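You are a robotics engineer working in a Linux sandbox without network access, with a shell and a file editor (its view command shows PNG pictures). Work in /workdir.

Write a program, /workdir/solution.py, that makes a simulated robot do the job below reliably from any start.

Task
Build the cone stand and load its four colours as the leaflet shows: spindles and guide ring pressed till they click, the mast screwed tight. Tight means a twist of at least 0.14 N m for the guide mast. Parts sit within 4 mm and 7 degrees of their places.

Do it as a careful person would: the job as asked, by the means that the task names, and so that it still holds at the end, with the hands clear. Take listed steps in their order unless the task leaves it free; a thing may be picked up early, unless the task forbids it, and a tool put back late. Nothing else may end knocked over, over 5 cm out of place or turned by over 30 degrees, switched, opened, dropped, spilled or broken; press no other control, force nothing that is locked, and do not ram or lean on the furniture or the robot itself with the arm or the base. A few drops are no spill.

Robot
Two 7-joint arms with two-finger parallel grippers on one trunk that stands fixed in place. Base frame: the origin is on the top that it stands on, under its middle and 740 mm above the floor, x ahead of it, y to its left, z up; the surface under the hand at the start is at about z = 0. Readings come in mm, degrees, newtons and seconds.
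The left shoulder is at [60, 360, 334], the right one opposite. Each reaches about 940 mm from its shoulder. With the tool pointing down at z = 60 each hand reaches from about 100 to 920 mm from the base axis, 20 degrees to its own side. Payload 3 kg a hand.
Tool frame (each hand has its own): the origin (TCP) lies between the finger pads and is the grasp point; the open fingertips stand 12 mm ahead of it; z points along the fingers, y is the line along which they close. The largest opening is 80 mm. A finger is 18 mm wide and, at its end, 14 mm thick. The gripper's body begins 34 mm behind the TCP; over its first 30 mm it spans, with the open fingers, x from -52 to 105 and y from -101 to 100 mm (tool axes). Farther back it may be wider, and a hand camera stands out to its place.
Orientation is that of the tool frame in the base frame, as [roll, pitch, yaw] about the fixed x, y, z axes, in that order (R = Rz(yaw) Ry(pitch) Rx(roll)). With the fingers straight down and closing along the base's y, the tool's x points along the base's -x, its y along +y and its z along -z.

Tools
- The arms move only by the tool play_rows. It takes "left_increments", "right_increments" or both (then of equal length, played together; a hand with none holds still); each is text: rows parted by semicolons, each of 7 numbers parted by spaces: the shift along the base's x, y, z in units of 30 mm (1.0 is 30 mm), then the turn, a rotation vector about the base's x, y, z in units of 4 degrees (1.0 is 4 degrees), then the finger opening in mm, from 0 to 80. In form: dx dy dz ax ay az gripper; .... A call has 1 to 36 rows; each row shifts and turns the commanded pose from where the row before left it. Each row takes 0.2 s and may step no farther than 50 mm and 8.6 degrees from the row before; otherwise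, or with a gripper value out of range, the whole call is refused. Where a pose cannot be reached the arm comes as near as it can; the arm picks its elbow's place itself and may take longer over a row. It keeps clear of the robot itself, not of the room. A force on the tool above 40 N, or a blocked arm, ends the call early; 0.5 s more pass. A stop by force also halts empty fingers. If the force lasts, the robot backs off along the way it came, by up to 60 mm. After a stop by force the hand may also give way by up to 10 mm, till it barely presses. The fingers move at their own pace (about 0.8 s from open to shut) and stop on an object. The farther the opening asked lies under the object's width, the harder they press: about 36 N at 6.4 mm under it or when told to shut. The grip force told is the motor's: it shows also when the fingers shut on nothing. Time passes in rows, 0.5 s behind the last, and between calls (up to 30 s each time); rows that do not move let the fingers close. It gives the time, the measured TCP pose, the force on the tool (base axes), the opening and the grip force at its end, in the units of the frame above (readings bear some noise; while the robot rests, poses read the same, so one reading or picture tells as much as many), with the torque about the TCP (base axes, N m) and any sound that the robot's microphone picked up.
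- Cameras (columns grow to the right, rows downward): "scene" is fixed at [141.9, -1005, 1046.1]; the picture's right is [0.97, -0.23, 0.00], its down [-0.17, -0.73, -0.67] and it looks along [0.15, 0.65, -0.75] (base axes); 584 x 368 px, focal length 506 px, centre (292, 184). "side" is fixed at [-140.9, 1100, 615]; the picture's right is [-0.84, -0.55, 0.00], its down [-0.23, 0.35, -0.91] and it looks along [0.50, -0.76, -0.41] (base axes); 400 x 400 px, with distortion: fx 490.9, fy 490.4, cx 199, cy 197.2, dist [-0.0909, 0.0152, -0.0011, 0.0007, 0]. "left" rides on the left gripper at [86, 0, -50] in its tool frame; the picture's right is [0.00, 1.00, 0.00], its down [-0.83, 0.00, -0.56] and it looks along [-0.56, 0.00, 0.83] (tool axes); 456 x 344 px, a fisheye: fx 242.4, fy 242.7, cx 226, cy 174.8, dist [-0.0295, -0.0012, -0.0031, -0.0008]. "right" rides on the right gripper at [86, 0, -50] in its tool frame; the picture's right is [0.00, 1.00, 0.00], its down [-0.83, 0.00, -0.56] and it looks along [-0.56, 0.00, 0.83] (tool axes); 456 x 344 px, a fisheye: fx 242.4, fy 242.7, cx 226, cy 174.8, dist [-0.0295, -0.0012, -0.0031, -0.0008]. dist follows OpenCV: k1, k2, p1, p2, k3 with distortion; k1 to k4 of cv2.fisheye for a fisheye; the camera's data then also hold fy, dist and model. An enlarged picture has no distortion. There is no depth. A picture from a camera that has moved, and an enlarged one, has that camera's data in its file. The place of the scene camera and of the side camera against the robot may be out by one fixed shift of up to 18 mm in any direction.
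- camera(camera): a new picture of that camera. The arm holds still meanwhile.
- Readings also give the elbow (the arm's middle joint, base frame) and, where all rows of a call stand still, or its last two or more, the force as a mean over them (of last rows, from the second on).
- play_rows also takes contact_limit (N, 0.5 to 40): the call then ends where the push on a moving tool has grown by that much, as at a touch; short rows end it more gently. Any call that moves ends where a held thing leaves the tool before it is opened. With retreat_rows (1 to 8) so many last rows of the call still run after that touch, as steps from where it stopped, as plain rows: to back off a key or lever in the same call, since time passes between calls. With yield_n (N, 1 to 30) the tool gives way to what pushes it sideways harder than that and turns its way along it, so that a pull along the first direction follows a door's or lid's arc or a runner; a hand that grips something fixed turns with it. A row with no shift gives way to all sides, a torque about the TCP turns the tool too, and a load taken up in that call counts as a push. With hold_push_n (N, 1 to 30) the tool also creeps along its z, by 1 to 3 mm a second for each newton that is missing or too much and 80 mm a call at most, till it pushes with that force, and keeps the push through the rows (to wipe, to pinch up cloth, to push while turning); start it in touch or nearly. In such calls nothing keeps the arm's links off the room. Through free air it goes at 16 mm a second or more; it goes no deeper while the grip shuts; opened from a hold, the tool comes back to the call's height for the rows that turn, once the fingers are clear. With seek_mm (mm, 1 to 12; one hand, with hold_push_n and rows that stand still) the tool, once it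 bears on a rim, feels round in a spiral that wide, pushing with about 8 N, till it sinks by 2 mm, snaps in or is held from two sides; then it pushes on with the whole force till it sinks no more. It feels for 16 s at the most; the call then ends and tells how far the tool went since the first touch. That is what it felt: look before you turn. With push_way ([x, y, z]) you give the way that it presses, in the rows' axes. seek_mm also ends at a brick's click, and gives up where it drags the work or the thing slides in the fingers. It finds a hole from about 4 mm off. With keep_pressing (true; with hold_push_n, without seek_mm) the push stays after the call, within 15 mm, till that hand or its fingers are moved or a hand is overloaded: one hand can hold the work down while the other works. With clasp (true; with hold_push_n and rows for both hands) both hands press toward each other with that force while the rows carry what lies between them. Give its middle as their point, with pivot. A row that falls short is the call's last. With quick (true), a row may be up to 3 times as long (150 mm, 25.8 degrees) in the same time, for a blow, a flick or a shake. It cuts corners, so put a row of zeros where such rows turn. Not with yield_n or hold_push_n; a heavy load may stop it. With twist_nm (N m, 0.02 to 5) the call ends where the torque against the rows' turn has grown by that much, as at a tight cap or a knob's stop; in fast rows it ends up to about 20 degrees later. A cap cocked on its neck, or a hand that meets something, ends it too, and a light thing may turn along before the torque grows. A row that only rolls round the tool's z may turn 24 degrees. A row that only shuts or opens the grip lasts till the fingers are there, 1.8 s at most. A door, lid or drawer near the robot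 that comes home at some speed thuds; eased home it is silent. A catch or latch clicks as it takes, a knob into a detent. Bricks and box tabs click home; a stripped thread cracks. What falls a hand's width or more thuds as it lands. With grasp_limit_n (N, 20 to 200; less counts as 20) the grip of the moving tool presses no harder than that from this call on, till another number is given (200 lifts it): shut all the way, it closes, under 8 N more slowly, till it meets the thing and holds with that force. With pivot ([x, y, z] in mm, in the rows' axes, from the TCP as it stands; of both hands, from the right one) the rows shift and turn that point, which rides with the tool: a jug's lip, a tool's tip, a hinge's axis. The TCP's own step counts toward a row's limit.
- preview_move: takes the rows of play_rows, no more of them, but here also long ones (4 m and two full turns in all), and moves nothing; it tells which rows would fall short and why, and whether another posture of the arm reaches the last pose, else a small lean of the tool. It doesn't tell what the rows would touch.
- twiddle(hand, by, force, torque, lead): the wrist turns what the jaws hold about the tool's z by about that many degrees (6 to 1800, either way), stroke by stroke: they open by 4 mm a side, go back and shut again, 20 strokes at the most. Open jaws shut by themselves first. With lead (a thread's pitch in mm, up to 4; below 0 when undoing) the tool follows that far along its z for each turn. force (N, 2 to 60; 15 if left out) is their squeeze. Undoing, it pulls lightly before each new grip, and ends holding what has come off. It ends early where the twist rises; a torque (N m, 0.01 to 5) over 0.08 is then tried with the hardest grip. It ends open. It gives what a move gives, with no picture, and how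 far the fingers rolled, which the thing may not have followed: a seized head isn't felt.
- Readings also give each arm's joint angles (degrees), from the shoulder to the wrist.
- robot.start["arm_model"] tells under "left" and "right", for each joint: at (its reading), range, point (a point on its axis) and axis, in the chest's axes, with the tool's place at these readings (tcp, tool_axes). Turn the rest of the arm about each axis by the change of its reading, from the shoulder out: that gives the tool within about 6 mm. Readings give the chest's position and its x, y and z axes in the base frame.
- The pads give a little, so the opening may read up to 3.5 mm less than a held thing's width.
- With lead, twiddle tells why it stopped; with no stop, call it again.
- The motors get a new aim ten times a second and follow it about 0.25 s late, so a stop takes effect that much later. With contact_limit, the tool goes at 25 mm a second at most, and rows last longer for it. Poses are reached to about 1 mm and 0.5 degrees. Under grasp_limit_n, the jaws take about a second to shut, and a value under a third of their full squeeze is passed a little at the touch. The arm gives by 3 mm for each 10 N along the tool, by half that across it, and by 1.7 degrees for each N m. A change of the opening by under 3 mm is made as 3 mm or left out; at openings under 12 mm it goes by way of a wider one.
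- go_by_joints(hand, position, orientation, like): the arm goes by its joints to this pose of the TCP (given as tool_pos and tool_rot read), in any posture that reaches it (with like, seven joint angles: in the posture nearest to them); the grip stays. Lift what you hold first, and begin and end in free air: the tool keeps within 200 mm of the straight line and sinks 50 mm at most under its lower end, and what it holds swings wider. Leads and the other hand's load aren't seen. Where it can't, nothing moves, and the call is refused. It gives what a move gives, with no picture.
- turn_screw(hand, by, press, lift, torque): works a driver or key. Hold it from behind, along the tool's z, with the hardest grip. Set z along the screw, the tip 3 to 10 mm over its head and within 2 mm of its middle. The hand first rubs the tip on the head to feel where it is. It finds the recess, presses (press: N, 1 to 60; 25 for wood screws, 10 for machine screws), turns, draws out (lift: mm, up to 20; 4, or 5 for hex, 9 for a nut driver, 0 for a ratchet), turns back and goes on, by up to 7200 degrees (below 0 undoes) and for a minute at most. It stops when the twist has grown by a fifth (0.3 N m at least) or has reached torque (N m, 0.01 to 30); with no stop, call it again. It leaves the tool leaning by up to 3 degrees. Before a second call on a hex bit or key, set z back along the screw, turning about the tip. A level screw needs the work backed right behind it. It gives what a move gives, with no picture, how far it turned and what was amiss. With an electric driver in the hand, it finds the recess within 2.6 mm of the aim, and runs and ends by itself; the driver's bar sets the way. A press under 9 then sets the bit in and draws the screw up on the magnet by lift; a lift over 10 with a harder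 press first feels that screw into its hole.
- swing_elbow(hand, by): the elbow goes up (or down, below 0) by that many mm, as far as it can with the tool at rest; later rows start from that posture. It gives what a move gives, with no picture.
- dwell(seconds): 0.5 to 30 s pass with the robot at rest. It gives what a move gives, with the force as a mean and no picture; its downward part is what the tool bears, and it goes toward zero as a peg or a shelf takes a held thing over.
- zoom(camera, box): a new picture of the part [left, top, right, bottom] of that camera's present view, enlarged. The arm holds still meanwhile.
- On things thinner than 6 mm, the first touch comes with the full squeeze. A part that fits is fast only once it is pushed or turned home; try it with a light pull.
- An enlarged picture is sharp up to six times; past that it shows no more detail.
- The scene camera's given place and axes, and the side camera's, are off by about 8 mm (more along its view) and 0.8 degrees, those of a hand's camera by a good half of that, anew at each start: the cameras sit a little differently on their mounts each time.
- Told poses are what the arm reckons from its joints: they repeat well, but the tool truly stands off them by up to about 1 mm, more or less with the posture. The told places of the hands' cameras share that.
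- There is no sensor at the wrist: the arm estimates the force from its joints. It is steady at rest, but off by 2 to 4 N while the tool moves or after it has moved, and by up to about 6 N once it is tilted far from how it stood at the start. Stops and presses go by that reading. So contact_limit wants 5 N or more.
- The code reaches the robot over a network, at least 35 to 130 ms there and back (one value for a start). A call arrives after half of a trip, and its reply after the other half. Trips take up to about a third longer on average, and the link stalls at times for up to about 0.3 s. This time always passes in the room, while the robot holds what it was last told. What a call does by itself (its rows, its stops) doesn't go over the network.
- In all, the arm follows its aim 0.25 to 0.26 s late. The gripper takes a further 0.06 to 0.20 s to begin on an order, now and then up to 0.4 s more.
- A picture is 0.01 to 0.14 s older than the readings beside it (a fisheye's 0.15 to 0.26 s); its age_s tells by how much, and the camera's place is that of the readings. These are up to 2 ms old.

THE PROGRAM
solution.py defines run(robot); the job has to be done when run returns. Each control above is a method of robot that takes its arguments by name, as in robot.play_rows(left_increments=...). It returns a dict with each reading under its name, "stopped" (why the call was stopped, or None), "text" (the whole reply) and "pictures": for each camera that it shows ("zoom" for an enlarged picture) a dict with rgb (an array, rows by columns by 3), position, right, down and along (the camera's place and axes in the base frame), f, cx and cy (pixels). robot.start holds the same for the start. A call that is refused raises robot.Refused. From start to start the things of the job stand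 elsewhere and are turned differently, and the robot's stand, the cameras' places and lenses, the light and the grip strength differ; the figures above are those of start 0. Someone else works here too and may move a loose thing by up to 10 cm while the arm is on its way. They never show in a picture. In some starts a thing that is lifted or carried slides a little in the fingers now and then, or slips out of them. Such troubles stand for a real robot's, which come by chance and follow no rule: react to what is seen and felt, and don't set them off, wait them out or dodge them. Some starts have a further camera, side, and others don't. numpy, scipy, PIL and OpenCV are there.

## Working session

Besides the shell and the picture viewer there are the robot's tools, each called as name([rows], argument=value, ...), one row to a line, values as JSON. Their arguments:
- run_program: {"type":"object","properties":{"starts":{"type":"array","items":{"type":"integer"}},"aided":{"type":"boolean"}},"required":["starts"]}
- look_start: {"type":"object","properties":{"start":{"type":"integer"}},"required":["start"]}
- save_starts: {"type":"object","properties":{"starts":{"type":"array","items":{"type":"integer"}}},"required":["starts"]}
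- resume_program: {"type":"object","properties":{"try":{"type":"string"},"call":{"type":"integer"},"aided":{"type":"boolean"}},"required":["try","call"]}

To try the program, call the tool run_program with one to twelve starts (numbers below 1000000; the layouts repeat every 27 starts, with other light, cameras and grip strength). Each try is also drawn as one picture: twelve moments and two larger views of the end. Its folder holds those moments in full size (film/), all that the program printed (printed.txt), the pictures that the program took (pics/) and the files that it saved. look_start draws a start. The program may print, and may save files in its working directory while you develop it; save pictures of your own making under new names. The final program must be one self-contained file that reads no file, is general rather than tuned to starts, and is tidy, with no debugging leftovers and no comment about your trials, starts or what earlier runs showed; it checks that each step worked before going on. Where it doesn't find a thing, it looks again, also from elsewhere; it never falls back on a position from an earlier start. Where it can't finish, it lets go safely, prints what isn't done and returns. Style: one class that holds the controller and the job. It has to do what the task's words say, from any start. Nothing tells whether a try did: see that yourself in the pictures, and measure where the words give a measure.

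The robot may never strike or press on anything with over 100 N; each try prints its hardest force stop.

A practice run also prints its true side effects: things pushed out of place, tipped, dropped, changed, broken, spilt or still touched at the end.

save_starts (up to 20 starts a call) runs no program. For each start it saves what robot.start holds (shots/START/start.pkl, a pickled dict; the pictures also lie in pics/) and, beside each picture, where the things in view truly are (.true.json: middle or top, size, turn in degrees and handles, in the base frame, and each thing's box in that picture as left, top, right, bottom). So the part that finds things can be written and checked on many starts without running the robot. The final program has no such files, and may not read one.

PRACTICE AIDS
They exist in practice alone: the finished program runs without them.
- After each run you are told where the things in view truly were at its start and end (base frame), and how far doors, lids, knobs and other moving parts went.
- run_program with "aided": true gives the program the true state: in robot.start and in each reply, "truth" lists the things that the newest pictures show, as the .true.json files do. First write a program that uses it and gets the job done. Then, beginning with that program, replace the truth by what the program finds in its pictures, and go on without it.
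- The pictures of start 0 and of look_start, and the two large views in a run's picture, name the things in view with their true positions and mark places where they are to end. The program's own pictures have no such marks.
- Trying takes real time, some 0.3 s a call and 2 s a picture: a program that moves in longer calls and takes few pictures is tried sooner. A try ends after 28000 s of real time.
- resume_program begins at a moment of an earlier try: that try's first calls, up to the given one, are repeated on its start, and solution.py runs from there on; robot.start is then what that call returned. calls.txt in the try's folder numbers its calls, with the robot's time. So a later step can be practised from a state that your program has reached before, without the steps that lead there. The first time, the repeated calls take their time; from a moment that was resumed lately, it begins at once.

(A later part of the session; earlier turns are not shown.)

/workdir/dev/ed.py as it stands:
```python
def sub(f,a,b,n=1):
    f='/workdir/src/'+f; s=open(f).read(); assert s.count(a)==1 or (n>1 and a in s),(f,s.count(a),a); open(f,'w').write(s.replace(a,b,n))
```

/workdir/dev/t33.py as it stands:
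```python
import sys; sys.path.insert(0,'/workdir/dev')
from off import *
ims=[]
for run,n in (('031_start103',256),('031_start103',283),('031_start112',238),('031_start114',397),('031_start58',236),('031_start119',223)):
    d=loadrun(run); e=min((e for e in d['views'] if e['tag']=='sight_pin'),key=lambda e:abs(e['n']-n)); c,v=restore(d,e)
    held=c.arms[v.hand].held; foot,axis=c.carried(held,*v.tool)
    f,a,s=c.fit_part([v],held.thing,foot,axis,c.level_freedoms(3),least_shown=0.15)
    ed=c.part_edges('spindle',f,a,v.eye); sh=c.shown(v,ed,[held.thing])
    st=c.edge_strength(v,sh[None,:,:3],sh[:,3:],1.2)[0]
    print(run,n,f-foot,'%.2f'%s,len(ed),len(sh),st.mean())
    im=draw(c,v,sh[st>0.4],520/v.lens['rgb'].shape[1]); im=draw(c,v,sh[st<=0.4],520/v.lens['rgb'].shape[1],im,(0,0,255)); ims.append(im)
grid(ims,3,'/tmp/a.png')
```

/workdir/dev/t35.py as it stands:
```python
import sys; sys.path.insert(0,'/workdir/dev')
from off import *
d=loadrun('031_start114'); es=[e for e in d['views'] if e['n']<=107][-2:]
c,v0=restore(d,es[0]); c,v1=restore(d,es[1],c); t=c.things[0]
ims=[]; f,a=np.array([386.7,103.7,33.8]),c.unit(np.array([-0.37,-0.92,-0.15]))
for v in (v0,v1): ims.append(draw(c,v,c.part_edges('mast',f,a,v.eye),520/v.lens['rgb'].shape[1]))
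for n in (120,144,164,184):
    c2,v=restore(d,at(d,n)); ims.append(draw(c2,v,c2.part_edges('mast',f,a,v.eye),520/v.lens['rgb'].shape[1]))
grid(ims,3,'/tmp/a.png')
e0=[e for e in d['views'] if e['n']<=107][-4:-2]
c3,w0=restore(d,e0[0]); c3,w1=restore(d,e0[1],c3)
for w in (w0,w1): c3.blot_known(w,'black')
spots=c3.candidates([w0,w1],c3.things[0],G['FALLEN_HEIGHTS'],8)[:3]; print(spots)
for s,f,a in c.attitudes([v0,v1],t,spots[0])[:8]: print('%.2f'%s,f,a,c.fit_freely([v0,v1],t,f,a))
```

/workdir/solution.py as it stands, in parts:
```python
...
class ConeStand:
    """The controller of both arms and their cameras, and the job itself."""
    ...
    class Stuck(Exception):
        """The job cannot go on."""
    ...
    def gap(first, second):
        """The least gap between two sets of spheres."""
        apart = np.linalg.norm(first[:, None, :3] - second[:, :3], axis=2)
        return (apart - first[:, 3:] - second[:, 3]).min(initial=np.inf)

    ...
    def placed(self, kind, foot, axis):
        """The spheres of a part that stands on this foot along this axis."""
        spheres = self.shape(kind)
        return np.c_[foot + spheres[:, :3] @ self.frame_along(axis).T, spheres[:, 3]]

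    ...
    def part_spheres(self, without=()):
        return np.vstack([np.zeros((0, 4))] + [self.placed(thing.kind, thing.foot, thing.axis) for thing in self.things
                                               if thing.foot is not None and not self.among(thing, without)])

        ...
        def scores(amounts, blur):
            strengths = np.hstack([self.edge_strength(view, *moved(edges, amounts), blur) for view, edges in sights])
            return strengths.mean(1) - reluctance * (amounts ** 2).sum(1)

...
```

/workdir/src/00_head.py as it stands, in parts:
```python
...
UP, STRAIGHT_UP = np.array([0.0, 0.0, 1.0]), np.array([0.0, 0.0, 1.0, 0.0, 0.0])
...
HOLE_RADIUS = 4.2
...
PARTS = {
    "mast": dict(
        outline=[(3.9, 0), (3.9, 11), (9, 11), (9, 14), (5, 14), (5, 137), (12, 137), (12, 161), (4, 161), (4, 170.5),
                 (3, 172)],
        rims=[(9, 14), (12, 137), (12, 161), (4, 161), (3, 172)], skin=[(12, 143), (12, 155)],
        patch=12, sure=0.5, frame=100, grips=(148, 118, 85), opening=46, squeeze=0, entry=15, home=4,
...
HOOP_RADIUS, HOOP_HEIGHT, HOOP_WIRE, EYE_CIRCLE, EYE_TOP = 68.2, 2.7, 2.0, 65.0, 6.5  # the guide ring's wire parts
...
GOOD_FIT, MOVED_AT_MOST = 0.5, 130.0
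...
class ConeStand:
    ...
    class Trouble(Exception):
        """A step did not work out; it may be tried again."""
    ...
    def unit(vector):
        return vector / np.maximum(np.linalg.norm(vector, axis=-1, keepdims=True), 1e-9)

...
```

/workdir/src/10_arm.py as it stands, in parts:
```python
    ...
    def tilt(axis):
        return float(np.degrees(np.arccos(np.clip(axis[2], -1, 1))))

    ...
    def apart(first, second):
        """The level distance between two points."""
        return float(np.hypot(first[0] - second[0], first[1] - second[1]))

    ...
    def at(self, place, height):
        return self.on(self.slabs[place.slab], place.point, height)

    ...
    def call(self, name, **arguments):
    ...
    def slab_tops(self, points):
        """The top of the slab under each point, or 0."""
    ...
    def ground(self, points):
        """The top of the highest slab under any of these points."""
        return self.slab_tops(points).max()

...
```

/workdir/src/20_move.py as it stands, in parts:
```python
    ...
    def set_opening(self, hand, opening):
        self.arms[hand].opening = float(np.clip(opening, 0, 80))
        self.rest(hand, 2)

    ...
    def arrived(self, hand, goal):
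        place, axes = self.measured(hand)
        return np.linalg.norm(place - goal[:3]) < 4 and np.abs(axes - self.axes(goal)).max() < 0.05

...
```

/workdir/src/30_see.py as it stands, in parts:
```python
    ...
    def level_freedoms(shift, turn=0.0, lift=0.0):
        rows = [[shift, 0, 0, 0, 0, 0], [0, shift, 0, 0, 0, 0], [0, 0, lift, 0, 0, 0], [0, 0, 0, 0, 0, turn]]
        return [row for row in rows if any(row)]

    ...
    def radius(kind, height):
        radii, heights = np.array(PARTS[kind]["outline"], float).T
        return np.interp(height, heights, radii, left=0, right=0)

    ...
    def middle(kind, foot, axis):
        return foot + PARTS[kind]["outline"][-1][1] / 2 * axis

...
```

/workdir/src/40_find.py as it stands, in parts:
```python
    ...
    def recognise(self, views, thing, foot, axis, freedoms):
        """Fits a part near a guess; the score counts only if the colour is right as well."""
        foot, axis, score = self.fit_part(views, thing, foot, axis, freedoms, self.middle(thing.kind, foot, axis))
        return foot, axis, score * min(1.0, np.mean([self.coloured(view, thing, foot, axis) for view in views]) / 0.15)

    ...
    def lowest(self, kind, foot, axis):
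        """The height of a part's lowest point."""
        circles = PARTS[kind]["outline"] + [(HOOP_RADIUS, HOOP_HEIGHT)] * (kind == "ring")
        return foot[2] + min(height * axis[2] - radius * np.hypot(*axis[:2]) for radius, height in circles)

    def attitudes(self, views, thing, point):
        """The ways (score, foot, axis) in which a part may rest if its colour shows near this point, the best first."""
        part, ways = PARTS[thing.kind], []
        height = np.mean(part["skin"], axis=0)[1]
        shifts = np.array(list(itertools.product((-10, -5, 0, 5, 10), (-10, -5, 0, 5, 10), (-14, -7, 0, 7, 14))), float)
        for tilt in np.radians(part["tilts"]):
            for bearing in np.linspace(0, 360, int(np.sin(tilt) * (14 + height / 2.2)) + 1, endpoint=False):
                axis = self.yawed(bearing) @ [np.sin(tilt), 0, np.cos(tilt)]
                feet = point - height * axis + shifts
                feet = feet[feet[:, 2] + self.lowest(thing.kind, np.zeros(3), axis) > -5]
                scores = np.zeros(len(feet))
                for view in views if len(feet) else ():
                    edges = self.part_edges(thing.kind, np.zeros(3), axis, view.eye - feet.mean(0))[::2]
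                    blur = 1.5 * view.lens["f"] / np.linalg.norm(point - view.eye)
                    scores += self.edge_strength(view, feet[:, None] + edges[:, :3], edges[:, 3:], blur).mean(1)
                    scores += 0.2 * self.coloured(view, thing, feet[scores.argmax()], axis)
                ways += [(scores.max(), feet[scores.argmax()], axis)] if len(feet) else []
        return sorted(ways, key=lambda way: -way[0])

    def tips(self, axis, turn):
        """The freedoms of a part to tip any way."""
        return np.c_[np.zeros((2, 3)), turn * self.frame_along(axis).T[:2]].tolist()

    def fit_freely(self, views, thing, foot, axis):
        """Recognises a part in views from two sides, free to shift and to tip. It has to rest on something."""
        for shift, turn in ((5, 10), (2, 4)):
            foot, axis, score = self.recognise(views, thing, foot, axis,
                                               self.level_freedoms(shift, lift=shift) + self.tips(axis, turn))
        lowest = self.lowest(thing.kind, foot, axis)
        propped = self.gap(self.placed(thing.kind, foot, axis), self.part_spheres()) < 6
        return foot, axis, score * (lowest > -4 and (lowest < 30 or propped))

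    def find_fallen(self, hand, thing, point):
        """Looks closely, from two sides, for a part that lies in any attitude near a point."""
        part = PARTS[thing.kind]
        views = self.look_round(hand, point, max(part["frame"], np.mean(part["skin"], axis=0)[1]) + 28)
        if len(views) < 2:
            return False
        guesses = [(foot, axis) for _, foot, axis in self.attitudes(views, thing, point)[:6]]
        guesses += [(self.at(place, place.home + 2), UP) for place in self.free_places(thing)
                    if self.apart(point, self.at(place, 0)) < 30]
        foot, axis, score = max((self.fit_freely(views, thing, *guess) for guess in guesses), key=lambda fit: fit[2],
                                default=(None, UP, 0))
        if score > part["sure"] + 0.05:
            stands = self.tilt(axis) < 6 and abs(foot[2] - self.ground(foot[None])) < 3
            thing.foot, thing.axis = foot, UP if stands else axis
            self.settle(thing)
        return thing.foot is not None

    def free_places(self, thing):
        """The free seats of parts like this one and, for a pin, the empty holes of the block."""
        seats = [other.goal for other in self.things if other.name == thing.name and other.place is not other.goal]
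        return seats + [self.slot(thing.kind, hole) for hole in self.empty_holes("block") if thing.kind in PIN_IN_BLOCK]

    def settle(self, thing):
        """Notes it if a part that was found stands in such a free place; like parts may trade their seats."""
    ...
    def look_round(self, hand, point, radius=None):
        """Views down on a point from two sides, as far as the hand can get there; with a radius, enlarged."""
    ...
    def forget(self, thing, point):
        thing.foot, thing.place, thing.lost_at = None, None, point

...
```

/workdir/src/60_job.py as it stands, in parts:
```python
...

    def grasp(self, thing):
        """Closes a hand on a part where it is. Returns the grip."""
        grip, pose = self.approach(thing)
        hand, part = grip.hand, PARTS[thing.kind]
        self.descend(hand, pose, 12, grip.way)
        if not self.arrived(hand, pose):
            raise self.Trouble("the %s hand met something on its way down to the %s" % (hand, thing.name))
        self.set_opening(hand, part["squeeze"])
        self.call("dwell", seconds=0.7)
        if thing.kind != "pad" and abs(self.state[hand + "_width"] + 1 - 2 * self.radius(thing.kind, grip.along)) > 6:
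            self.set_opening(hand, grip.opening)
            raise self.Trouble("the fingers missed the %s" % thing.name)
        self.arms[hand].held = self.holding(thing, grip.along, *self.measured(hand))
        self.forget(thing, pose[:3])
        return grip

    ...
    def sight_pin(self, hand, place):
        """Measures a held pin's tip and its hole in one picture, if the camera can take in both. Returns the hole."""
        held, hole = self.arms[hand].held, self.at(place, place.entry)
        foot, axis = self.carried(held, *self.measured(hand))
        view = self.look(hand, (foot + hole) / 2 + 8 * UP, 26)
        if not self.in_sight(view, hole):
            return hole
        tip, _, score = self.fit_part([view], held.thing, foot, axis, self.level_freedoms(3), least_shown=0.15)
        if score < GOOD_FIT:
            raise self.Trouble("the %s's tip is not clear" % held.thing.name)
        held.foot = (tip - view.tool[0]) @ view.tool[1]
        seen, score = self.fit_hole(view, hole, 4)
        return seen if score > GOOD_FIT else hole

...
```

View /tmp/a.png

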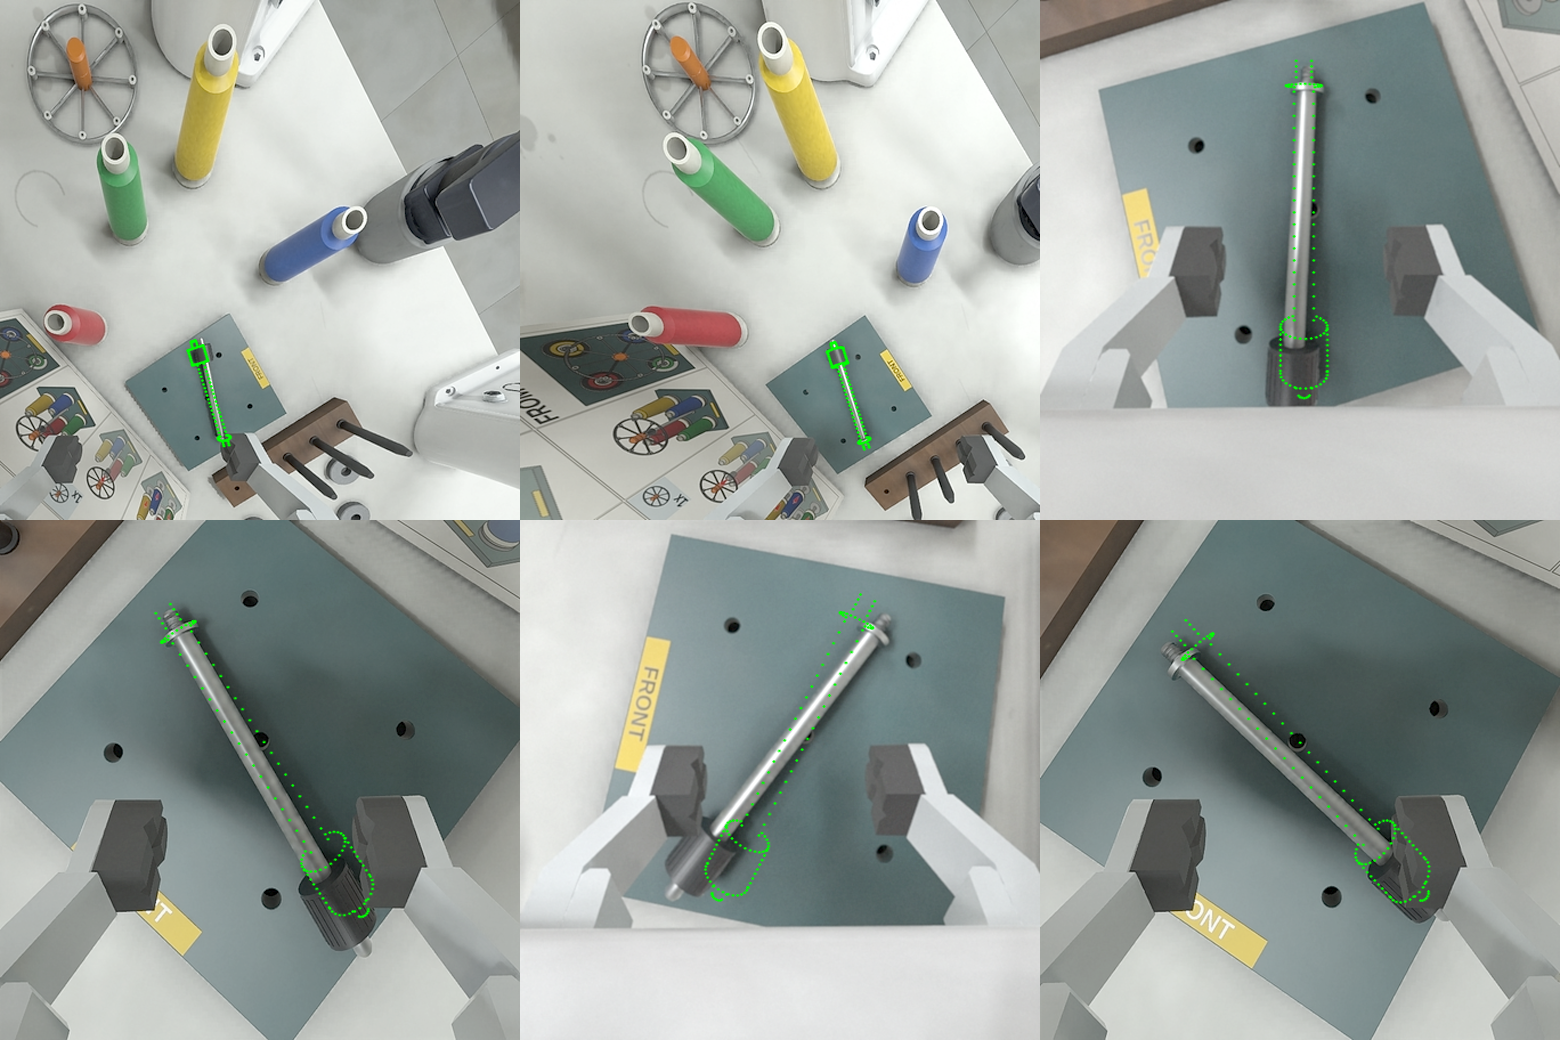

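```bash
cd /workdir && cat > /tmp/e6.py <<'EOF'
import sys,re; sys.path.insert(0,'dev')
from ed import sub
sub('60_job.py', '''self.level_freedoms(3), least_shown=0.15)
        if score < GOOD_FIT:
''','''self.level_freedoms(3), least_shown=0.15,
                                      reluctance=0.15)
        if score < 0.3:
''')
sub('40_find.py', '''        """The height of a part's lowest point."""
        circles = PARTS[kind]["outline"] + [(HOOP_RADIUS, HOOP_HEIGHT)] * (kind == "ring")
        return foot[2] + min(height * axis[2] - radius * np.hypot(*axis[:2]) for radius, height in circles)
''','''        """The least height of a part over the table or a slab; a pin's tip does not count, as it may be in a hole."""
        circles = PARTS[kind]["outline"] + [(HOOP_RADIUS, HOOP_HEIGHT)] * (kind == "ring")
        downhill = self.unit(axis[2] * axis - UP)
        points = np.array([foot + height * axis + radius * downhill for radius, height in circles
                           if radius > HOLE_RADIUS])
        return (points[:, 2] - self.slab_tops(points)).min()
''')
sub('40_find.py', '''        return foot, axis, score * (lowest > -4 and (lowest < 30 or propped))
''','''        return foot, axis, score * (lowest > -4 and (lowest < 15 or propped))
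''')
s=open('src/40_find.py').read()
a=s.index('    def find_fallen('); b=s.index('    def free_places(')
s=s[:a]+'''    def find_fallen(self, hand, thing, point):
        """Looks from two sides for a part that lies in any attitude near a point, then more closely to measure it."""
        part = PARTS[thing.kind]
        views = self.look_round(hand, point, max(part["frame"], np.mean(part["skin"], axis=0)[1]) + 28)
        if len(views) < 2:
            return False
        guesses = [(foot, axis) for _, foot, axis in self.attitudes(views, thing, point)[:6]]
        guesses += [(self.at(place, place.home + 2), UP) for place in self.free_places(thing)
                    if self.apart(point, self.at(place, 0)) < 30]
        fits = sorted((self.fit_freely(views, thing, *guess) for guess in guesses), key=lambda fit: -fit[2])
        if not fits or fits[0][2] < part["sure"]:
            return False
        closer = self.look_round(hand, self.middle(thing.kind, *fits[0][:2]), part["frame"] + 5)
        if len(closer) == 2:
            fits = [self.fit_freely(closer, thing, foot, axis) for foot, axis, _ in fits[:4]]
        foot, axis, score = max(fits, key=lambda fit: fit[2])
        if score > part["sure"] + 0.05:
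            stands = self.tilt(axis) < 6 and abs(foot[2] - self.ground(foot[None])) < 3
            thing.foot, thing.axis = foot, UP if stands else axis
            self.settle(thing)
        return thing.foot is not None

'''+s[b:]
open('src/40_find.py','w').write(s)
sub('60_job.py','''        if not self.arrived(hand, pose):
            raise self.Trouble("the %s hand met something on its way down to the %s" % (hand, thing.name))
        self.set_opening(hand, part["squeeze"])
        self.call("dwell", seconds=0.7)
        if thing.kind != "pad" and abs(self.state[hand + "_width"] + 1 - 2 * self.radius(thing.kind, grip.along)) > 6:
            self.set_opening(hand, grip.opening)
            raise self.Trouble("the fingers missed the %s" % thing.name)
''','''        if not self.arrived(hand, pose):
            self.doubt(thing, "the %s hand met something on its way down to the %s" % (hand, thing.name))
        self.set_opening(hand, part["squeeze"])
        self.call("dwell", seconds=0.7)
        if thing.kind != "pad" and abs(self.state[hand + "_width"] + 1 - 2 * self.radius(thing.kind, grip.along)) > 6:
            self.set_opening(hand, grip.opening)
            self.doubt(thing, "the fingers missed the %s" % thing.name)
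''')
sub('60_job.py','''    def grasp(self, thing):
''','''    def doubt(self, thing, reason):
        """Gives up a grip. A fallen part is measured anew before the next one."""
        if self.tilt(thing.axis):
            self.forget(thing, self.middle(thing.kind, thing.foot, thing.axis))
        raise self.Trouble(reason)

    def grasp(self, thing):
''')
EOF
python /tmp/e6.py; python dev/t35.py | cut -c1-170; python dev/t33.py; for r in 114 115 119; do grep -B4 -A4 "down to the felt" runs/031_start$r/log.txt | grep -v -E "slab|refound" | cut -c1-130; echo; done
```

```text
[array([328., -34.,  32.]), array([390.,  90.,  24.]), array([310., -44.,   8.])]
1.44 [388.72 101.45  30.99] [-0.41 -0.91 -0.09] (array([387.73, 103.05,  33.59]), array([-0.39, -0.91, -0.12]), np.float64(0.0))
1.38 [393.94  96.94  22.4 ] [-0.41 -0.91  0.02] (array([386.7 , 103.66,  33.76]), array([-0.37, -0.92, -0.15]), np.float64(0.0))
1.38 [383.77 100.65  48.98] [-0.37 -0.9  -0.21] (array([386.45, 102.68,  35.34]), array([-0.38, -0.92, -0.12]), np.float64(0.0))
1.35 [398.91  96.4   30.99] [-0.48 -0.88 -0.09] (array([386.5 , 102.71,  35.17]), array([-0.38, -0.92, -0.12]), np.float64(0.0))
1.33 [378.17 105.7   30.99] [-0.34 -0.94 -0.09] (array([387.36, 103.03,  34.78]), array([-0.39, -0.91, -0.12]), np.float64(0.0))
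1.31 [394.17  96.88  22.4 ] [-0.48 -0.88  0.02] (array([387.41, 103.82,  33.34]), array([-0.37, -0.91, -0.15]), np.float64(0.0))
1.31 [393.65  95.92  13.84] [-0.47 -0.87  0.12] (array([391.78, 100.19,  16.96]), array([-0.39, -0.92,  0.06]), np.float64(0.0))
1.30 [393.5   95.95   6.84] [-0.41 -0.91  0.12] (array([396.11,  98.56,  19.5 ]), array([-0.42, -0.91,  0.03]), np.float64(0.0))
031_start103 256 [ 0.13 -1.87  0.  ] 0.46 78 35 0.45786141307146905
031_start103 283 [ 1.35 -1.41  0.  ] 0.52 78 35 0.5196805891736634
031_start112 238 [-0.22  0.63  0.  ] 0.49 78 35 0.49983806022546684
031_start114 397 [ 0.46 -0.54  0.  ] 0.51 78 36 0.5156615142358176
031_start58 236 [ 0.58 -0.22  0.  ] 0.48 77 43 0.4787648506071483
031_start119 223 [ 1.13 -0.27  0.  ] 0.85 76 29 0.8478149633801341
442   seat fit [ 0.3  0.8 -1.2] 0.90 
442 GRIP felt pad [287.8 397.3   0. ]  left 195 32 4 c5 t=993
457   close [288.8 399.6   0. ] 0.70 
459   ! play_rows left t=1035 [291.1 400.1  22.3] F [4.8, 0.8, 2.8] T [-0.15, 0.25, -0.03] w 74.2 0.1 stopped in row 4 (left hand)
459 TROUBLE grasp the left hand met something on its way down to the felt pad fit 0.70
460 GRIP felt pad [288.8 399.6   0. ]  left 165 32 4 c18 t=1040
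467 GRIP felt pad [254.5 438.8   0. ]  left 195 42 4 c5 t=1052
475   close [254.  440.7   0. ] 0.68 

370 GRIP felt pad [304.5 312.3   0. ]  right 255 12 4 c12 t=714
384   close [304.9 313.2   0. ] 0.75 
386   off pose right [ 0.6  0.6  4.6 -0.4  0. ] [2.2, -4.2, 11.0] [70.2 62.5  0.3 64.7 -2.  64.8 -3.2]
386 TROUBLE grasp the right hand met something on its way down to the felt pad fit 0.75
387   off pose right [-0.5 -0.6 -4.1  0.3  0.3] [2.1, -0.8, 1.5] [69.2 51.3  1.6 67.2 -1.9 73.8 -3.9]
387 GRIP felt pad [304.9 313.2   0. ]  right 225 12 4 c25 t=763

319   seat fit [-0.5  0.  -0.7] 0.91 
319 GRIP felt pad [160.2 251.9   0. ]  left 135 42 4 c35 t=651
327   close [159.8 251.3   0. ] 0.67 
329   ! play_rows left t=672 [163.8 246.8  23.5] F [-0.7, 1.9, 1.9] T [-0.11, -0.01, 0.15] w 73.8 0.1 stopped in row 4 (left hand)
329 TROUBLE grasp the left hand met something on its way down to the felt pad fit 0.67
330 GRIP felt pad [159.8 251.3   0. ]  left 135 42 4 c34 t=677
337 GRIP felt pad [203.8 275.    0. ]  left 150 42 4 c9 t=688
```

```bash
cd /workdir && cat > /tmp/e7.py <<'EOF'
import sys,re; sys.path.insert(0,'dev')
from ed import sub
s=open('src/40_find.py').read()
a=s.index('    def fit_freely('); b=s.index('    def free_places(')
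s=s[:a]+'''    def fit_freely(self, views, thing, guesses):
        """Recognises a part, free to shift and to tip, from each of these guesses; the best fit comes first."""
        fits = []
        for foot, axis, *_ in guesses:
            for shift, turn in ((6, 10), (2, 4)):
                foot, axis, score = self.recognise(views, thing, foot, axis,
                                                   self.level_freedoms(shift, lift=shift) + self.tips(axis, turn))
            fits.append((foot, axis, score))
        return sorted(fits, key=lambda fit: -fit[2])

    def rests(self, kind, foot, axis):
        """Whether a part could lie so: on something, and not in it."""
        lowest, propped = self.lowest(kind, foot, axis), self.gap(self.placed(kind, foot, axis), self.part_spheres()) < 6
        return lowest > -4 and (lowest < 15 or propped)

    def find_fallen(self, hand, thing, point):
        """Looks from two sides for a part that lies in any attitude near a point, then more closely to measure it."""
        part = PARTS[thing.kind]
        views = self.look_round(hand, point, max(part["frame"], np.mean(part["skin"], axis=0)[1]) + 28)
        if len(views) < 2:
            return False
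        in_place = [(self.at(place, place.home + 2), UP) for place in self.free_places(thing)
                    if self.apart(point, self.at(place, 0)) < 30]
        fits = self.fit_freely(views, thing, self.attitudes(views, thing, point)[:6] + in_place)
        if not fits or fits[0][2] < part["sure"]:
            return False
        closer = self.look_round(hand, self.middle(thing.kind, *fits[0][:2]), part["frame"] + 5)
        for foot, axis, score in self.fit_freely(closer, thing, fits[:4] + in_place) if len(closer) == 2 else fits:
            if score > part["sure"] + 0.05 and self.rests(thing.kind, foot, axis):
                stands = self.tilt(axis) < 6 and abs(foot[2] - self.ground(foot[None])) < 3
                thing.foot, thing.axis = foot, UP if stands else axis
                self.settle(thing)
                return True
        return False

'''+s[b:]
open('src/40_find.py','w').write(s)
sub('40_find.py','''"""The ways (score, foot, axis) in which a part may rest if its colour shows near this point, the best first."""''','''"""The ways (foot, axis, score) in which a part may rest if its colour shows near this point, the best first."""''')
sub('40_find.py','''ways += [(scores.max(), feet[scores.argmax()], axis)] if len(feet) else []
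        return sorted(ways, key=lambda way: -way[0])''','''ways += [(feet[scores.argmax()], axis, scores.max())] if len(feet) else []
        return sorted(ways, key=lambda way: -way[2])''')
sub('40_find.py','''        lowest, propped = self.lowest(kind, foot, axis), self.gap(self.placed(kind, foot, axis), self.part_spheres()) < 6
        return lowest > -4 and (lowest < 15 or propped)''','''        propped = self.gap(self.placed(kind, foot, axis), self.part_spheres()) < 6
        return -4 < self.lowest(kind, foot, axis) < (np.inf if propped else 15)''')
EOF
python /tmp/e7.py; grep -n "feet\[:, 2\] + self.lowest" src/40_find.py
cat > dev/pins_only.py <<'EOF'

# ---- dev only: stop after the pins
_PLAN = dict(mast=1, spindle=1); _CHANCE = dict(mast=1.0, spindle=0.6)
_adv = ConeStand.advance
def _adv2(self, thing):
    if thing.kind == 'pad': raise ConeStand.Stuck('pins done')
    return _adv(self, thing)
ConeStand.advance = _adv2
EOF
cat src/*.py dev/hooks.py dev/drop.py dev/pins_only.py > solution.py; python -m py_compile solution.py
```

```text
182:                feet = feet[feet[:, 2] + self.lowest(thing.kind, np.zeros(3), axis) > -5]
```

run_program(starts=[1,2,5,6,7,8])

```text
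start 1: the program ran to its end; ended at 881 s after 426 calls; force stops 0; side effects: none; picture: runs/032_start1/film.png
truly, at the start (base frame, mm): cone stand base middle [326.0, 19.0, 8.0], turned -71.0 degrees; felt pad middle [298.0, 281.0, 5.0], turned -91.0 degrees; red embroidery cone middle [412.0, -185.0, 50.0], turned -106.0 degrees; felt pad middle [278.0, 355.0, 5.0], turned -92.0 degrees; yellow embroidery cone middle [190.0, -255.0, 50.0], turned -71.0 degrees; felt pad middle [414.0, 297.0, 5.0], turned -56.0 degrees; green embroidery cone middle [401.0, -272.0, 50.0], turned -78.0 degrees; felt pad middle [381.0, 422.0, 5.0], turned -76.0 degrees; blue embroidery cone middle [284.0, -209.0, 50.0], turned -93.0 degrees; cone spindle middle [222.0, 191.0, 52.0], turned -91.0 degrees; cone spindle middle [272.0, 191.0, 52.0], turned -91.0 degrees; cone spindle middle [322.0, 190.0, 52.0], turned -91.0 degrees; cone spindle middle [372.0, 189.0, 52.0], turned -91.0 degrees; guide mast middle [422.0, 188.0, 95.0], turned -91.0 degrees; guide ring middle [273.0, -391.0, 13.0], turned -92.0 degrees; cone stand leaflet middle [592.0, -13.0, 133.0], turned -99.0 degrees
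truly, at the end (base frame, mm): cone stand base middle [326.0, 19.0, 8.0], turned -71.0 degrees; felt pad middle [298.0, 281.0, 5.0], turned -91.0 degrees; red embroidery cone middle [412.0, -185.0, 50.0], turned -106.0 degrees; felt pad middle [278.0, 355.0, 5.0], turned -92.0 degrees; yellow embroidery cone middle [190.0, -255.0, 50.0], turned -71.0 degrees; felt pad middle [414.0, 297.0, 5.0], turned -56.0 degrees; green embroidery cone middle [401.0, -272.0, 50.0], turned -78.0 degrees; felt pad middle [381.0, 422.0, 5.0], turned -76.0 degrees; blue embroidery cone middle [284.0, -209.0, 50.0], turned -93.0 degrees; cone spindle middle [295.0, -44.0, 47.0], turned -161.0 degrees; cone spindle middle [262.0, 50.0, 47.0], turned -26.0 degrees; cone spindle middle [390.0, -12.0, 47.0], turned -166.0 degrees; cone spindle middle [357.0, 83.0, 47.0], turned -57.0 degrees; guide mast middle [326.0, 19.0, 90.0], turned -119.0 degrees; guide ring middle [273.0, -391.0, 13.0], turned -92.0 degrees; hooped cloth middle [685.0, -492.0, 5.0], turned -89.0 degrees
Trying again: the guide mast slipped out of the right hand
Trying again: the spindle slipped out of the left hand
Trying again: the spindle slipped out of the left hand
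Trying again: the right hand did not get to its pose
Stopping: pins done
Not done: felt pad, felt pad, felt pad, felt pad, red cone, yellow cone, green cone, blue cone, guide ring

start 2: the program ran to its end; ended at 955 s after 491 calls; force stops 0; side effects: none; picture: runs/032_start2/film.png
truly, at the start (base frame, mm): cone stand base middle [361.0, -3.0, 8.0], turned -77.0 degrees; felt pad middle [211.0, 314.0, 5.0], turned -69.0 degrees; red embroidery cone middle [363.0, -190.0, 50.0], turned -84.0 degrees; felt pad middle [309.0, 319.0, 5.0], turned -121.0 degrees; yellow embroidery cone middle [263.0, -277.0, 50.0], turned -111.0 degrees; felt pad middle [440.0, 302.0, 5.0], turned -80.0 degrees; green embroidery cone middle [467.0, -232.0, 50.0], turned -77.0 degrees; felt pad middle [401.0, 415.0, 5.0], turned -54.0 degrees; blue embroidery cone middle [232.0, -176.0, 50.0], turned -65.0 degrees; cone spindle middle [239.0, 192.0, 52.0], turned -87.0 degrees; cone spindle middle [289.0, 195.0, 52.0], turned -87.0 degrees; cone spindle middle [339.0, 197.0, 52.0], turned -87.0 degrees; cone spindle middle [389.0, 200.0, 52.0], turned -87.0 degrees; guide mast middle [439.0, 202.0, 95.0], turned -87.0 degrees; guide ring middle [446.0, -416.0, 13.0], turned -115.0 degrees; cone stand leaflet middle [631.0, -27.0, 133.0], turned -85.0 degrees
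truly, at the end (base frame, mm): cone stand base middle [361.0, -3.0, 8.0], turned -77.0 degrees; felt pad middle [211.0, 314.0, 5.0], turned -69.0 degrees; red embroidery cone middle [363.0, -190.0, 50.0], turned -84.0 degrees; felt pad middle [309.0, 319.0, 5.0], turned -121.0 degrees; yellow embroidery cone middle [263.0, -277.0, 50.0], turned -111.0 degrees; felt pad middle [440.0, 302.0, 5.0], turned -80.0 degrees; green embroidery cone middle [467.0, -232.0, 50.0], turned -77.0 degrees; felt pad middle [401.0, 415.0, 5.0], turned -54.0 degrees; blue embroidery cone middle [232.0, -176.0, 50.0], turned -65.0 degrees; cone spindle middle [323.0, -63.0, 47.0], turned 152.0 degrees; cone spindle middle [301.0, 35.0, 47.0], turned -33.0 degrees; cone spindle middle [420.0, -41.0, 47.0], turned 69.0 degrees; cone spindle middle [398.0, 57.0, 47.0], turned -47.0 degrees; guide mast middle [361.0, -3.0, 90.0], turned -136.0 degrees; guide ring middle [446.0, -416.0, 13.0], turned -115.0 degrees; yarn cake middle [740.0, -370.0, 550.0], turned -95.0 degrees
Trying again: the guide mast slipped out of the right hand
Trying again: the spindle slipped out of the left hand
Trying again: the spindle slipped out of the left hand
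Stopping: pins done
Not done: felt pad, felt pad, felt pad, felt pad, red cone, yellow cone, green cone, blue cone, guide ring

start 5: the program ran to its end; ended at 651 s after 391 calls; force stops 0; side effects: none; picture: runs/032_start5/film.png
truly, at the start (base frame, mm): cone stand base middle [310.0, 38.0, 8.0], turned -93.0 degrees; felt pad middle [230.0, 306.0, 5.0], turned -83.0 degrees; red embroidery cone middle [399.0, -155.0, 50.0], turned -66.0 degrees; felt pad middle [283.0, 408.0, 5.0], turned -78.0 degrees; yellow embroidery cone middle [201.0, -241.0, 50.0], turned -101.0 degrees; felt pad middle [498.0, 301.0, 5.0], turned -66.0 degrees; green embroidery cone middle [356.0, -250.0, 50.0], turned -117.0 degrees; felt pad middle [500.0, 398.0, 5.0], turned -81.0 degrees; blue embroidery cone middle [215.0, -112.0, 50.0], turned -76.0 degrees; cone spindle middle [293.0, 215.0, 52.0], turned -91.0 degrees; cone spindle middle [343.0, 214.0, 52.0], turned -91.0 degrees; cone spindle middle [393.0, 213.0, 52.0], turned -91.0 degrees; cone spindle middle [443.0, 212.0, 52.0], turned -91.0 degrees; guide mast middle [493.0, 211.0, 95.0], turned -91.0 degrees; guide ring middle [328.0, -436.0, 13.0], turned -56.0 degrees; cone stand leaflet middle [574.0, -56.0, 133.0], turned -94.0 degrees
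truly, at the end (base frame, mm): cone stand base middle [310.0, 38.0, 8.0], turned -93.0 degrees; felt pad middle [230.0, 306.0, 5.0], turned -83.0 degrees; red embroidery cone middle [399.0, -155.0, 50.0], turned -66.0 degrees; felt pad middle [283.0, 408.0, 5.0], turned -78.0 degrees; yellow embroidery cone middle [201.0, -241.0, 50.0], turned -101.0 degrees; felt pad middle [498.0, 301.0, 5.0], turned -66.0 degrees; green embroidery cone middle [356.0, -250.0, 50.0], turned -117.0 degrees; felt pad middle [500.0, 398.0, 5.0], turned -81.0 degrees; blue embroidery cone middle [215.0, -112.0, 50.0], turned -76.0 degrees; cone spindle middle [293.0, 215.0, 52.0], turned -91.0 degrees; cone spindle middle [343.0, 214.0, 52.0], turned -91.0 degrees; cone spindle middle [393.0, 213.0, 52.0], turned -91.0 degrees; cone spindle middle [443.0, 213.0, 52.0], turned -91.0 degrees; guide mast middle [485.0, 157.0, 11.0], turned -62.0 degrees; guide ring middle [328.0, -436.0, 13.0], turned -56.0 degrees; yarn cake middle [740.0, 379.0, 550.0], turned -93.0 degrees
Trying again: the guide mast slipped out of the right hand
Trying again: no hand can get at the guide mast
Trying again: no hand can get at the guide mast
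Trying again: no hand can get at the guide mast
Trying again: no hand can get at the guide mast
Trying again: no hand can get at the guide mast
Trying again: no hand can get at the guide mast
Trying again: no hand can get at the guide mast
Trying again: no hand can get at the guide mast
Trying again: no hand can get at the guide mast
Trying again: no hand can get at the guide mast
Trying again: no hand can get at the guide mast
Stopping: too many attempts at one step
Not done: guide mast, spindle, spindle, spindle, spindle, felt pad, felt pad, felt pad, felt pad, red cone, yellow cone, green cone, blue cone, guide ring

start 6: the program ran to its end; ended at 1316 s after 716 calls; force stops 0; side effects: none; picture: runs/032_start6/film.png
truly, at the start (base frame, mm): cone stand base middle [362.0, 31.0, 8.0], turned -96.0 degrees; felt pad middle [254.0, 301.0, 5.0], turned -102.0 degrees; red embroidery cone middle [435.0, -173.0, 50.0], turned -64.0 degrees; felt pad middle [290.0, 399.0, 5.0], turned -108.0 degrees; yellow embroidery cone middle [176.0, -244.0, 50.0], turned -106.0 degrees; felt pad middle [453.0, 305.0, 5.0], turned -122.0 degrees; green embroidery cone middle [291.0, -245.0, 50.0], turned -79.0 degrees; felt pad middle [489.0, 397.0, 5.0], turned -73.0 degrees; blue embroidery cone middle [156.0, -61.0, 50.0], turned -93.0 degrees; cone spindle middle [221.0, 203.0, 52.0], turned -94.0 degrees; cone spindle middle [271.0, 200.0, 52.0], turned -94.0 degrees; cone spindle middle [321.0, 197.0, 52.0], turned -94.0 degrees; cone spindle middle [371.0, 194.0, 52.0], turned -94.0 degrees; guide mast middle [421.0, 191.0, 95.0], turned -94.0 degrees; guide ring middle [228.0, -408.0, 13.0], turned -88.0 degrees; cone stand leaflet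 middle [590.0, -50.0, 133.0], turned -90.0 degrees
truly, at the end (base frame, mm): cone stand base middle [362.0, 31.0, 8.0], turned -96.0 degrees; felt pad middle [254.0, 301.0, 5.0], turned -102.0 degrees; red embroidery cone middle [435.0, -173.0, 50.0], turned -64.0 degrees; felt pad middle [290.0, 399.0, 5.0], turned -108.0 degrees; yellow embroidery cone middle [176.0, -244.0, 50.0], turned -106.0 degrees; felt pad middle [453.0, 305.0, 5.0], turned -122.0 degrees; green embroidery cone middle [291.0, -245.0, 50.0], turned -79.0 degrees; felt pad middle [489.0, 397.0, 5.0], turned -73.0 degrees; blue embroidery cone middle [156.0, -61.0, 50.0], turned -93.0 degrees; cone spindle middle [221.0, 203.0, 52.0], turned -94.0 degrees; cone spindle middle [271.0, 200.0, 52.0], turned -94.0 degrees; cone spindle middle [428.0, 23.0, 23.0], turned -136.0 degrees; cone spindle middle [417.0, 76.0, 47.0], turned -106.0 degrees; guide mast middle [362.0, 31.0, 90.0], turned -152.0 degrees; guide ring middle [228.0, -408.0, 13.0], turned -88.0 degrees; yarn cake middle [740.0, -165.0, 550.0], turned -89.0 degrees
Trying again: the guide mast slipped out of the right hand
Trying again: the spindle slipped out of the left hand
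Trying again: the spindle slipped out of the right hand
Trying again: no hand can get at the spindle
Trying again: no hand can get at the spindle
Trying again: no hand can get at the spindle
Trying again: no hand can get at the spindle
Trying again: no hand can get at the spindle
Trying again: no hand can get at the spindle
Trying again: no hand can get at the spindle
Trying again: no hand can get at the spindle
Trying again: no hand can get at the spindle
Trying again: no hand can get at the spindle
Trying again: no hand can get at the spindle
Stopping: too many attempts at one step
Not done: spindle, spindle, spindle, felt pad, felt pad, felt pad, felt pad, red cone, yellow cone, green cone, blue cone, guide ring

start 7: the program ran to its end; ended at 1179 s after 574 calls; force stops 0; side effects: none; picture: runs/032_start7/film.png
truly, at the start (base frame, mm): cone stand base middle [292.0, -2.0, 8.0], turned -108.0 degrees; felt pad middle [305.0, 312.0, 5.0], turned -100.0 degrees; red embroidery cone middle [445.0, -190.0, 50.0], turned -68.0 degrees; felt pad middle [217.0, 313.0, 5.0], turned -80.0 degrees; yellow embroidery cone middle [198.0, -245.0, 50.0], turned -95.0 degrees; felt pad middle [468.0, 309.0, 5.0], turned -88.0 degrees; green embroidery cone middle [409.0, -275.0, 50.0], turned -92.0 degrees; felt pad middle [499.0, 407.0, 5.0], turned -107.0 degrees; blue embroidery cone middle [296.0, -199.0, 50.0], turned -88.0 degrees; cone spindle middle [239.0, 176.0, 52.0], turned -79.0 degrees; cone spindle middle [288.0, 186.0, 52.0], turned -79.0 degrees; cone spindle middle [337.0, 195.0, 52.0], turned -79.0 degrees; cone spindle middle [386.0, 204.0, 52.0], turned -79.0 degrees; guide mast middle [435.0, 214.0, 95.0], turned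 -79.0 degrees; guide ring middle [224.0, -435.0, 13.0], turned -123.0 degrees; cone stand leaflet middle [658.0, 99.0, 133.0], turned -89.0 degrees
truly, at the end (base frame, mm): cone stand base middle [292.0, -2.0, 8.0], turned -108.0 degrees; felt pad middle [305.0, 312.0, 5.0], turned -100.0 degrees; red embroidery cone middle [445.0, -190.0, 50.0], turned -68.0 degrees; felt pad middle [217.0, 313.0, 5.0], turned -80.0 degrees; yellow embroidery cone middle [198.0, -245.0, 50.0], turned -95.0 degrees; felt pad middle [468.0, 309.0, 5.0], turned -88.0 degrees; green embroidery cone middle [409.0, -275.0, 50.0], turned -92.0 degrees; felt pad middle [499.0, 407.0, 5.0], turned -107.0 degrees; blue embroidery cone middle [296.0, -199.0, 50.0], turned -88.0 degrees; cone spindle middle [229.0, -34.0, 47.0], turned 127.0 degrees; cone spindle middle [260.0, 61.0, 47.0], turned 115.0 degrees; cone spindle middle [324.0, -65.0, 47.0], turned 120.0 degrees; cone spindle middle [355.0, 30.0, 47.0], turned -78.0 degrees; guide mast middle [292.0, -2.0, 90.0], turned 151.0 degrees; guide ring middle [224.0, -435.0, 13.0], turned -123.0 degrees; yarn cake middle [740.0, -370.0, 550.0], turned -95.0 degrees
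Trying again: the guide mast slipped out of the right hand
Trying again: the spindle slipped out of the left hand
Trying again: the spindle slipped out of the right hand
Trying again: the spindle slipped out of the left hand
Trying again: there is nowhere to put the spindle
Stopping: pins done
Not done: felt pad, felt pad, felt pad, felt pad, red cone, yellow cone, green cone, blue cone, guide ring

start 8: the program ran to its end; ended at 727 s after 370 calls; force stops 0; side effects: none; picture: runs/032_start8/film.png
truly, at the start (base frame, mm): cone stand base middle [364.0, 2.0, 8.0], turned -79.0 degrees; felt pad middle [169.0, 228.0, 5.0], turned -120.0 degrees; red embroidery cone middle [405.0, -155.0, 50.0], turned -90.0 degrees; felt pad middle [268.0, 298.0, 5.0], turned -123.0 degrees; yellow embroidery cone middle [152.0, -163.0, 50.0], turned -129.0 degrees; felt pad middle [396.0, 303.0, 5.0], turned -87.0 degrees; green embroidery cone middle [398.0, -255.0, 50.0], turned -62.0 degrees; felt pad middle [284.0, 433.0, 5.0], turned -81.0 degrees; blue embroidery cone middle [184.0, -63.0, 50.0], turned -92.0 degrees; cone spindle middle [284.0, 193.0, 52.0], turned -90.0 degrees; cone spindle middle [334.0, 193.0, 52.0], turned -90.0 degrees; cone spindle middle [384.0, 193.0, 52.0], turned -90.0 degrees; cone spindle middle [434.0, 192.0, 52.0], turned -90.0 degrees; guide mast middle [484.0, 192.0, 95.0], turned -90.0 degrees; guide ring middle [245.0, -302.0, 13.0], turned -92.0 degrees; cone stand leaflet middle [653.0, 75.0, 133.0], turned -86.0 degrees
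truly, at the end (base frame, mm): cone stand base middle [364.0, 2.0, 8.0], turned -79.0 degrees; felt pad middle [169.0, 228.0, 5.0], turned -120.0 degrees; red embroidery cone middle [405.0, -155.0, 50.0], turned -90.0 degrees; felt pad middle [268.0, 298.0, 5.0], turned -123.0 degrees; yellow embroidery cone middle [152.0, -163.0, 50.0], turned -129.0 degrees; felt pad middle [396.0, 303.0, 5.0], turned -87.0 degrees; green embroidery cone middle [398.0, -255.0, 50.0], turned -62.0 degrees; felt pad middle [284.0, 433.0, 5.0], turned -81.0 degrees; blue embroidery cone middle [184.0, -63.0, 50.0], turned -92.0 degrees; cone spindle middle [324.0, -56.0, 47.0], turned -110.0 degrees; cone spindle middle [305.0, 42.0, 47.0], turned -135.0 degrees; cone spindle middle [422.0, -38.0, 47.0], turned -139.0 degrees; cone spindle middle [404.0, 60.0, 47.0], turned -58.0 degrees; guide mast middle [364.0, 2.0, 90.0], turned -135.0 degrees; guide ring middle [245.0, -302.0, 13.0], turned -92.0 degrees; yarn cake middle [740.0, -370.0, 550.0], turned -95.0 degrees
Trying again: the guide mast slipped out of the right hand
Trying again: the spindle slipped out of the left hand
Stopping: pins done
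Not done: felt pad, felt pad, felt pad, felt pad, red cone, yellow cone, green cone, blue cone, guide ring
```

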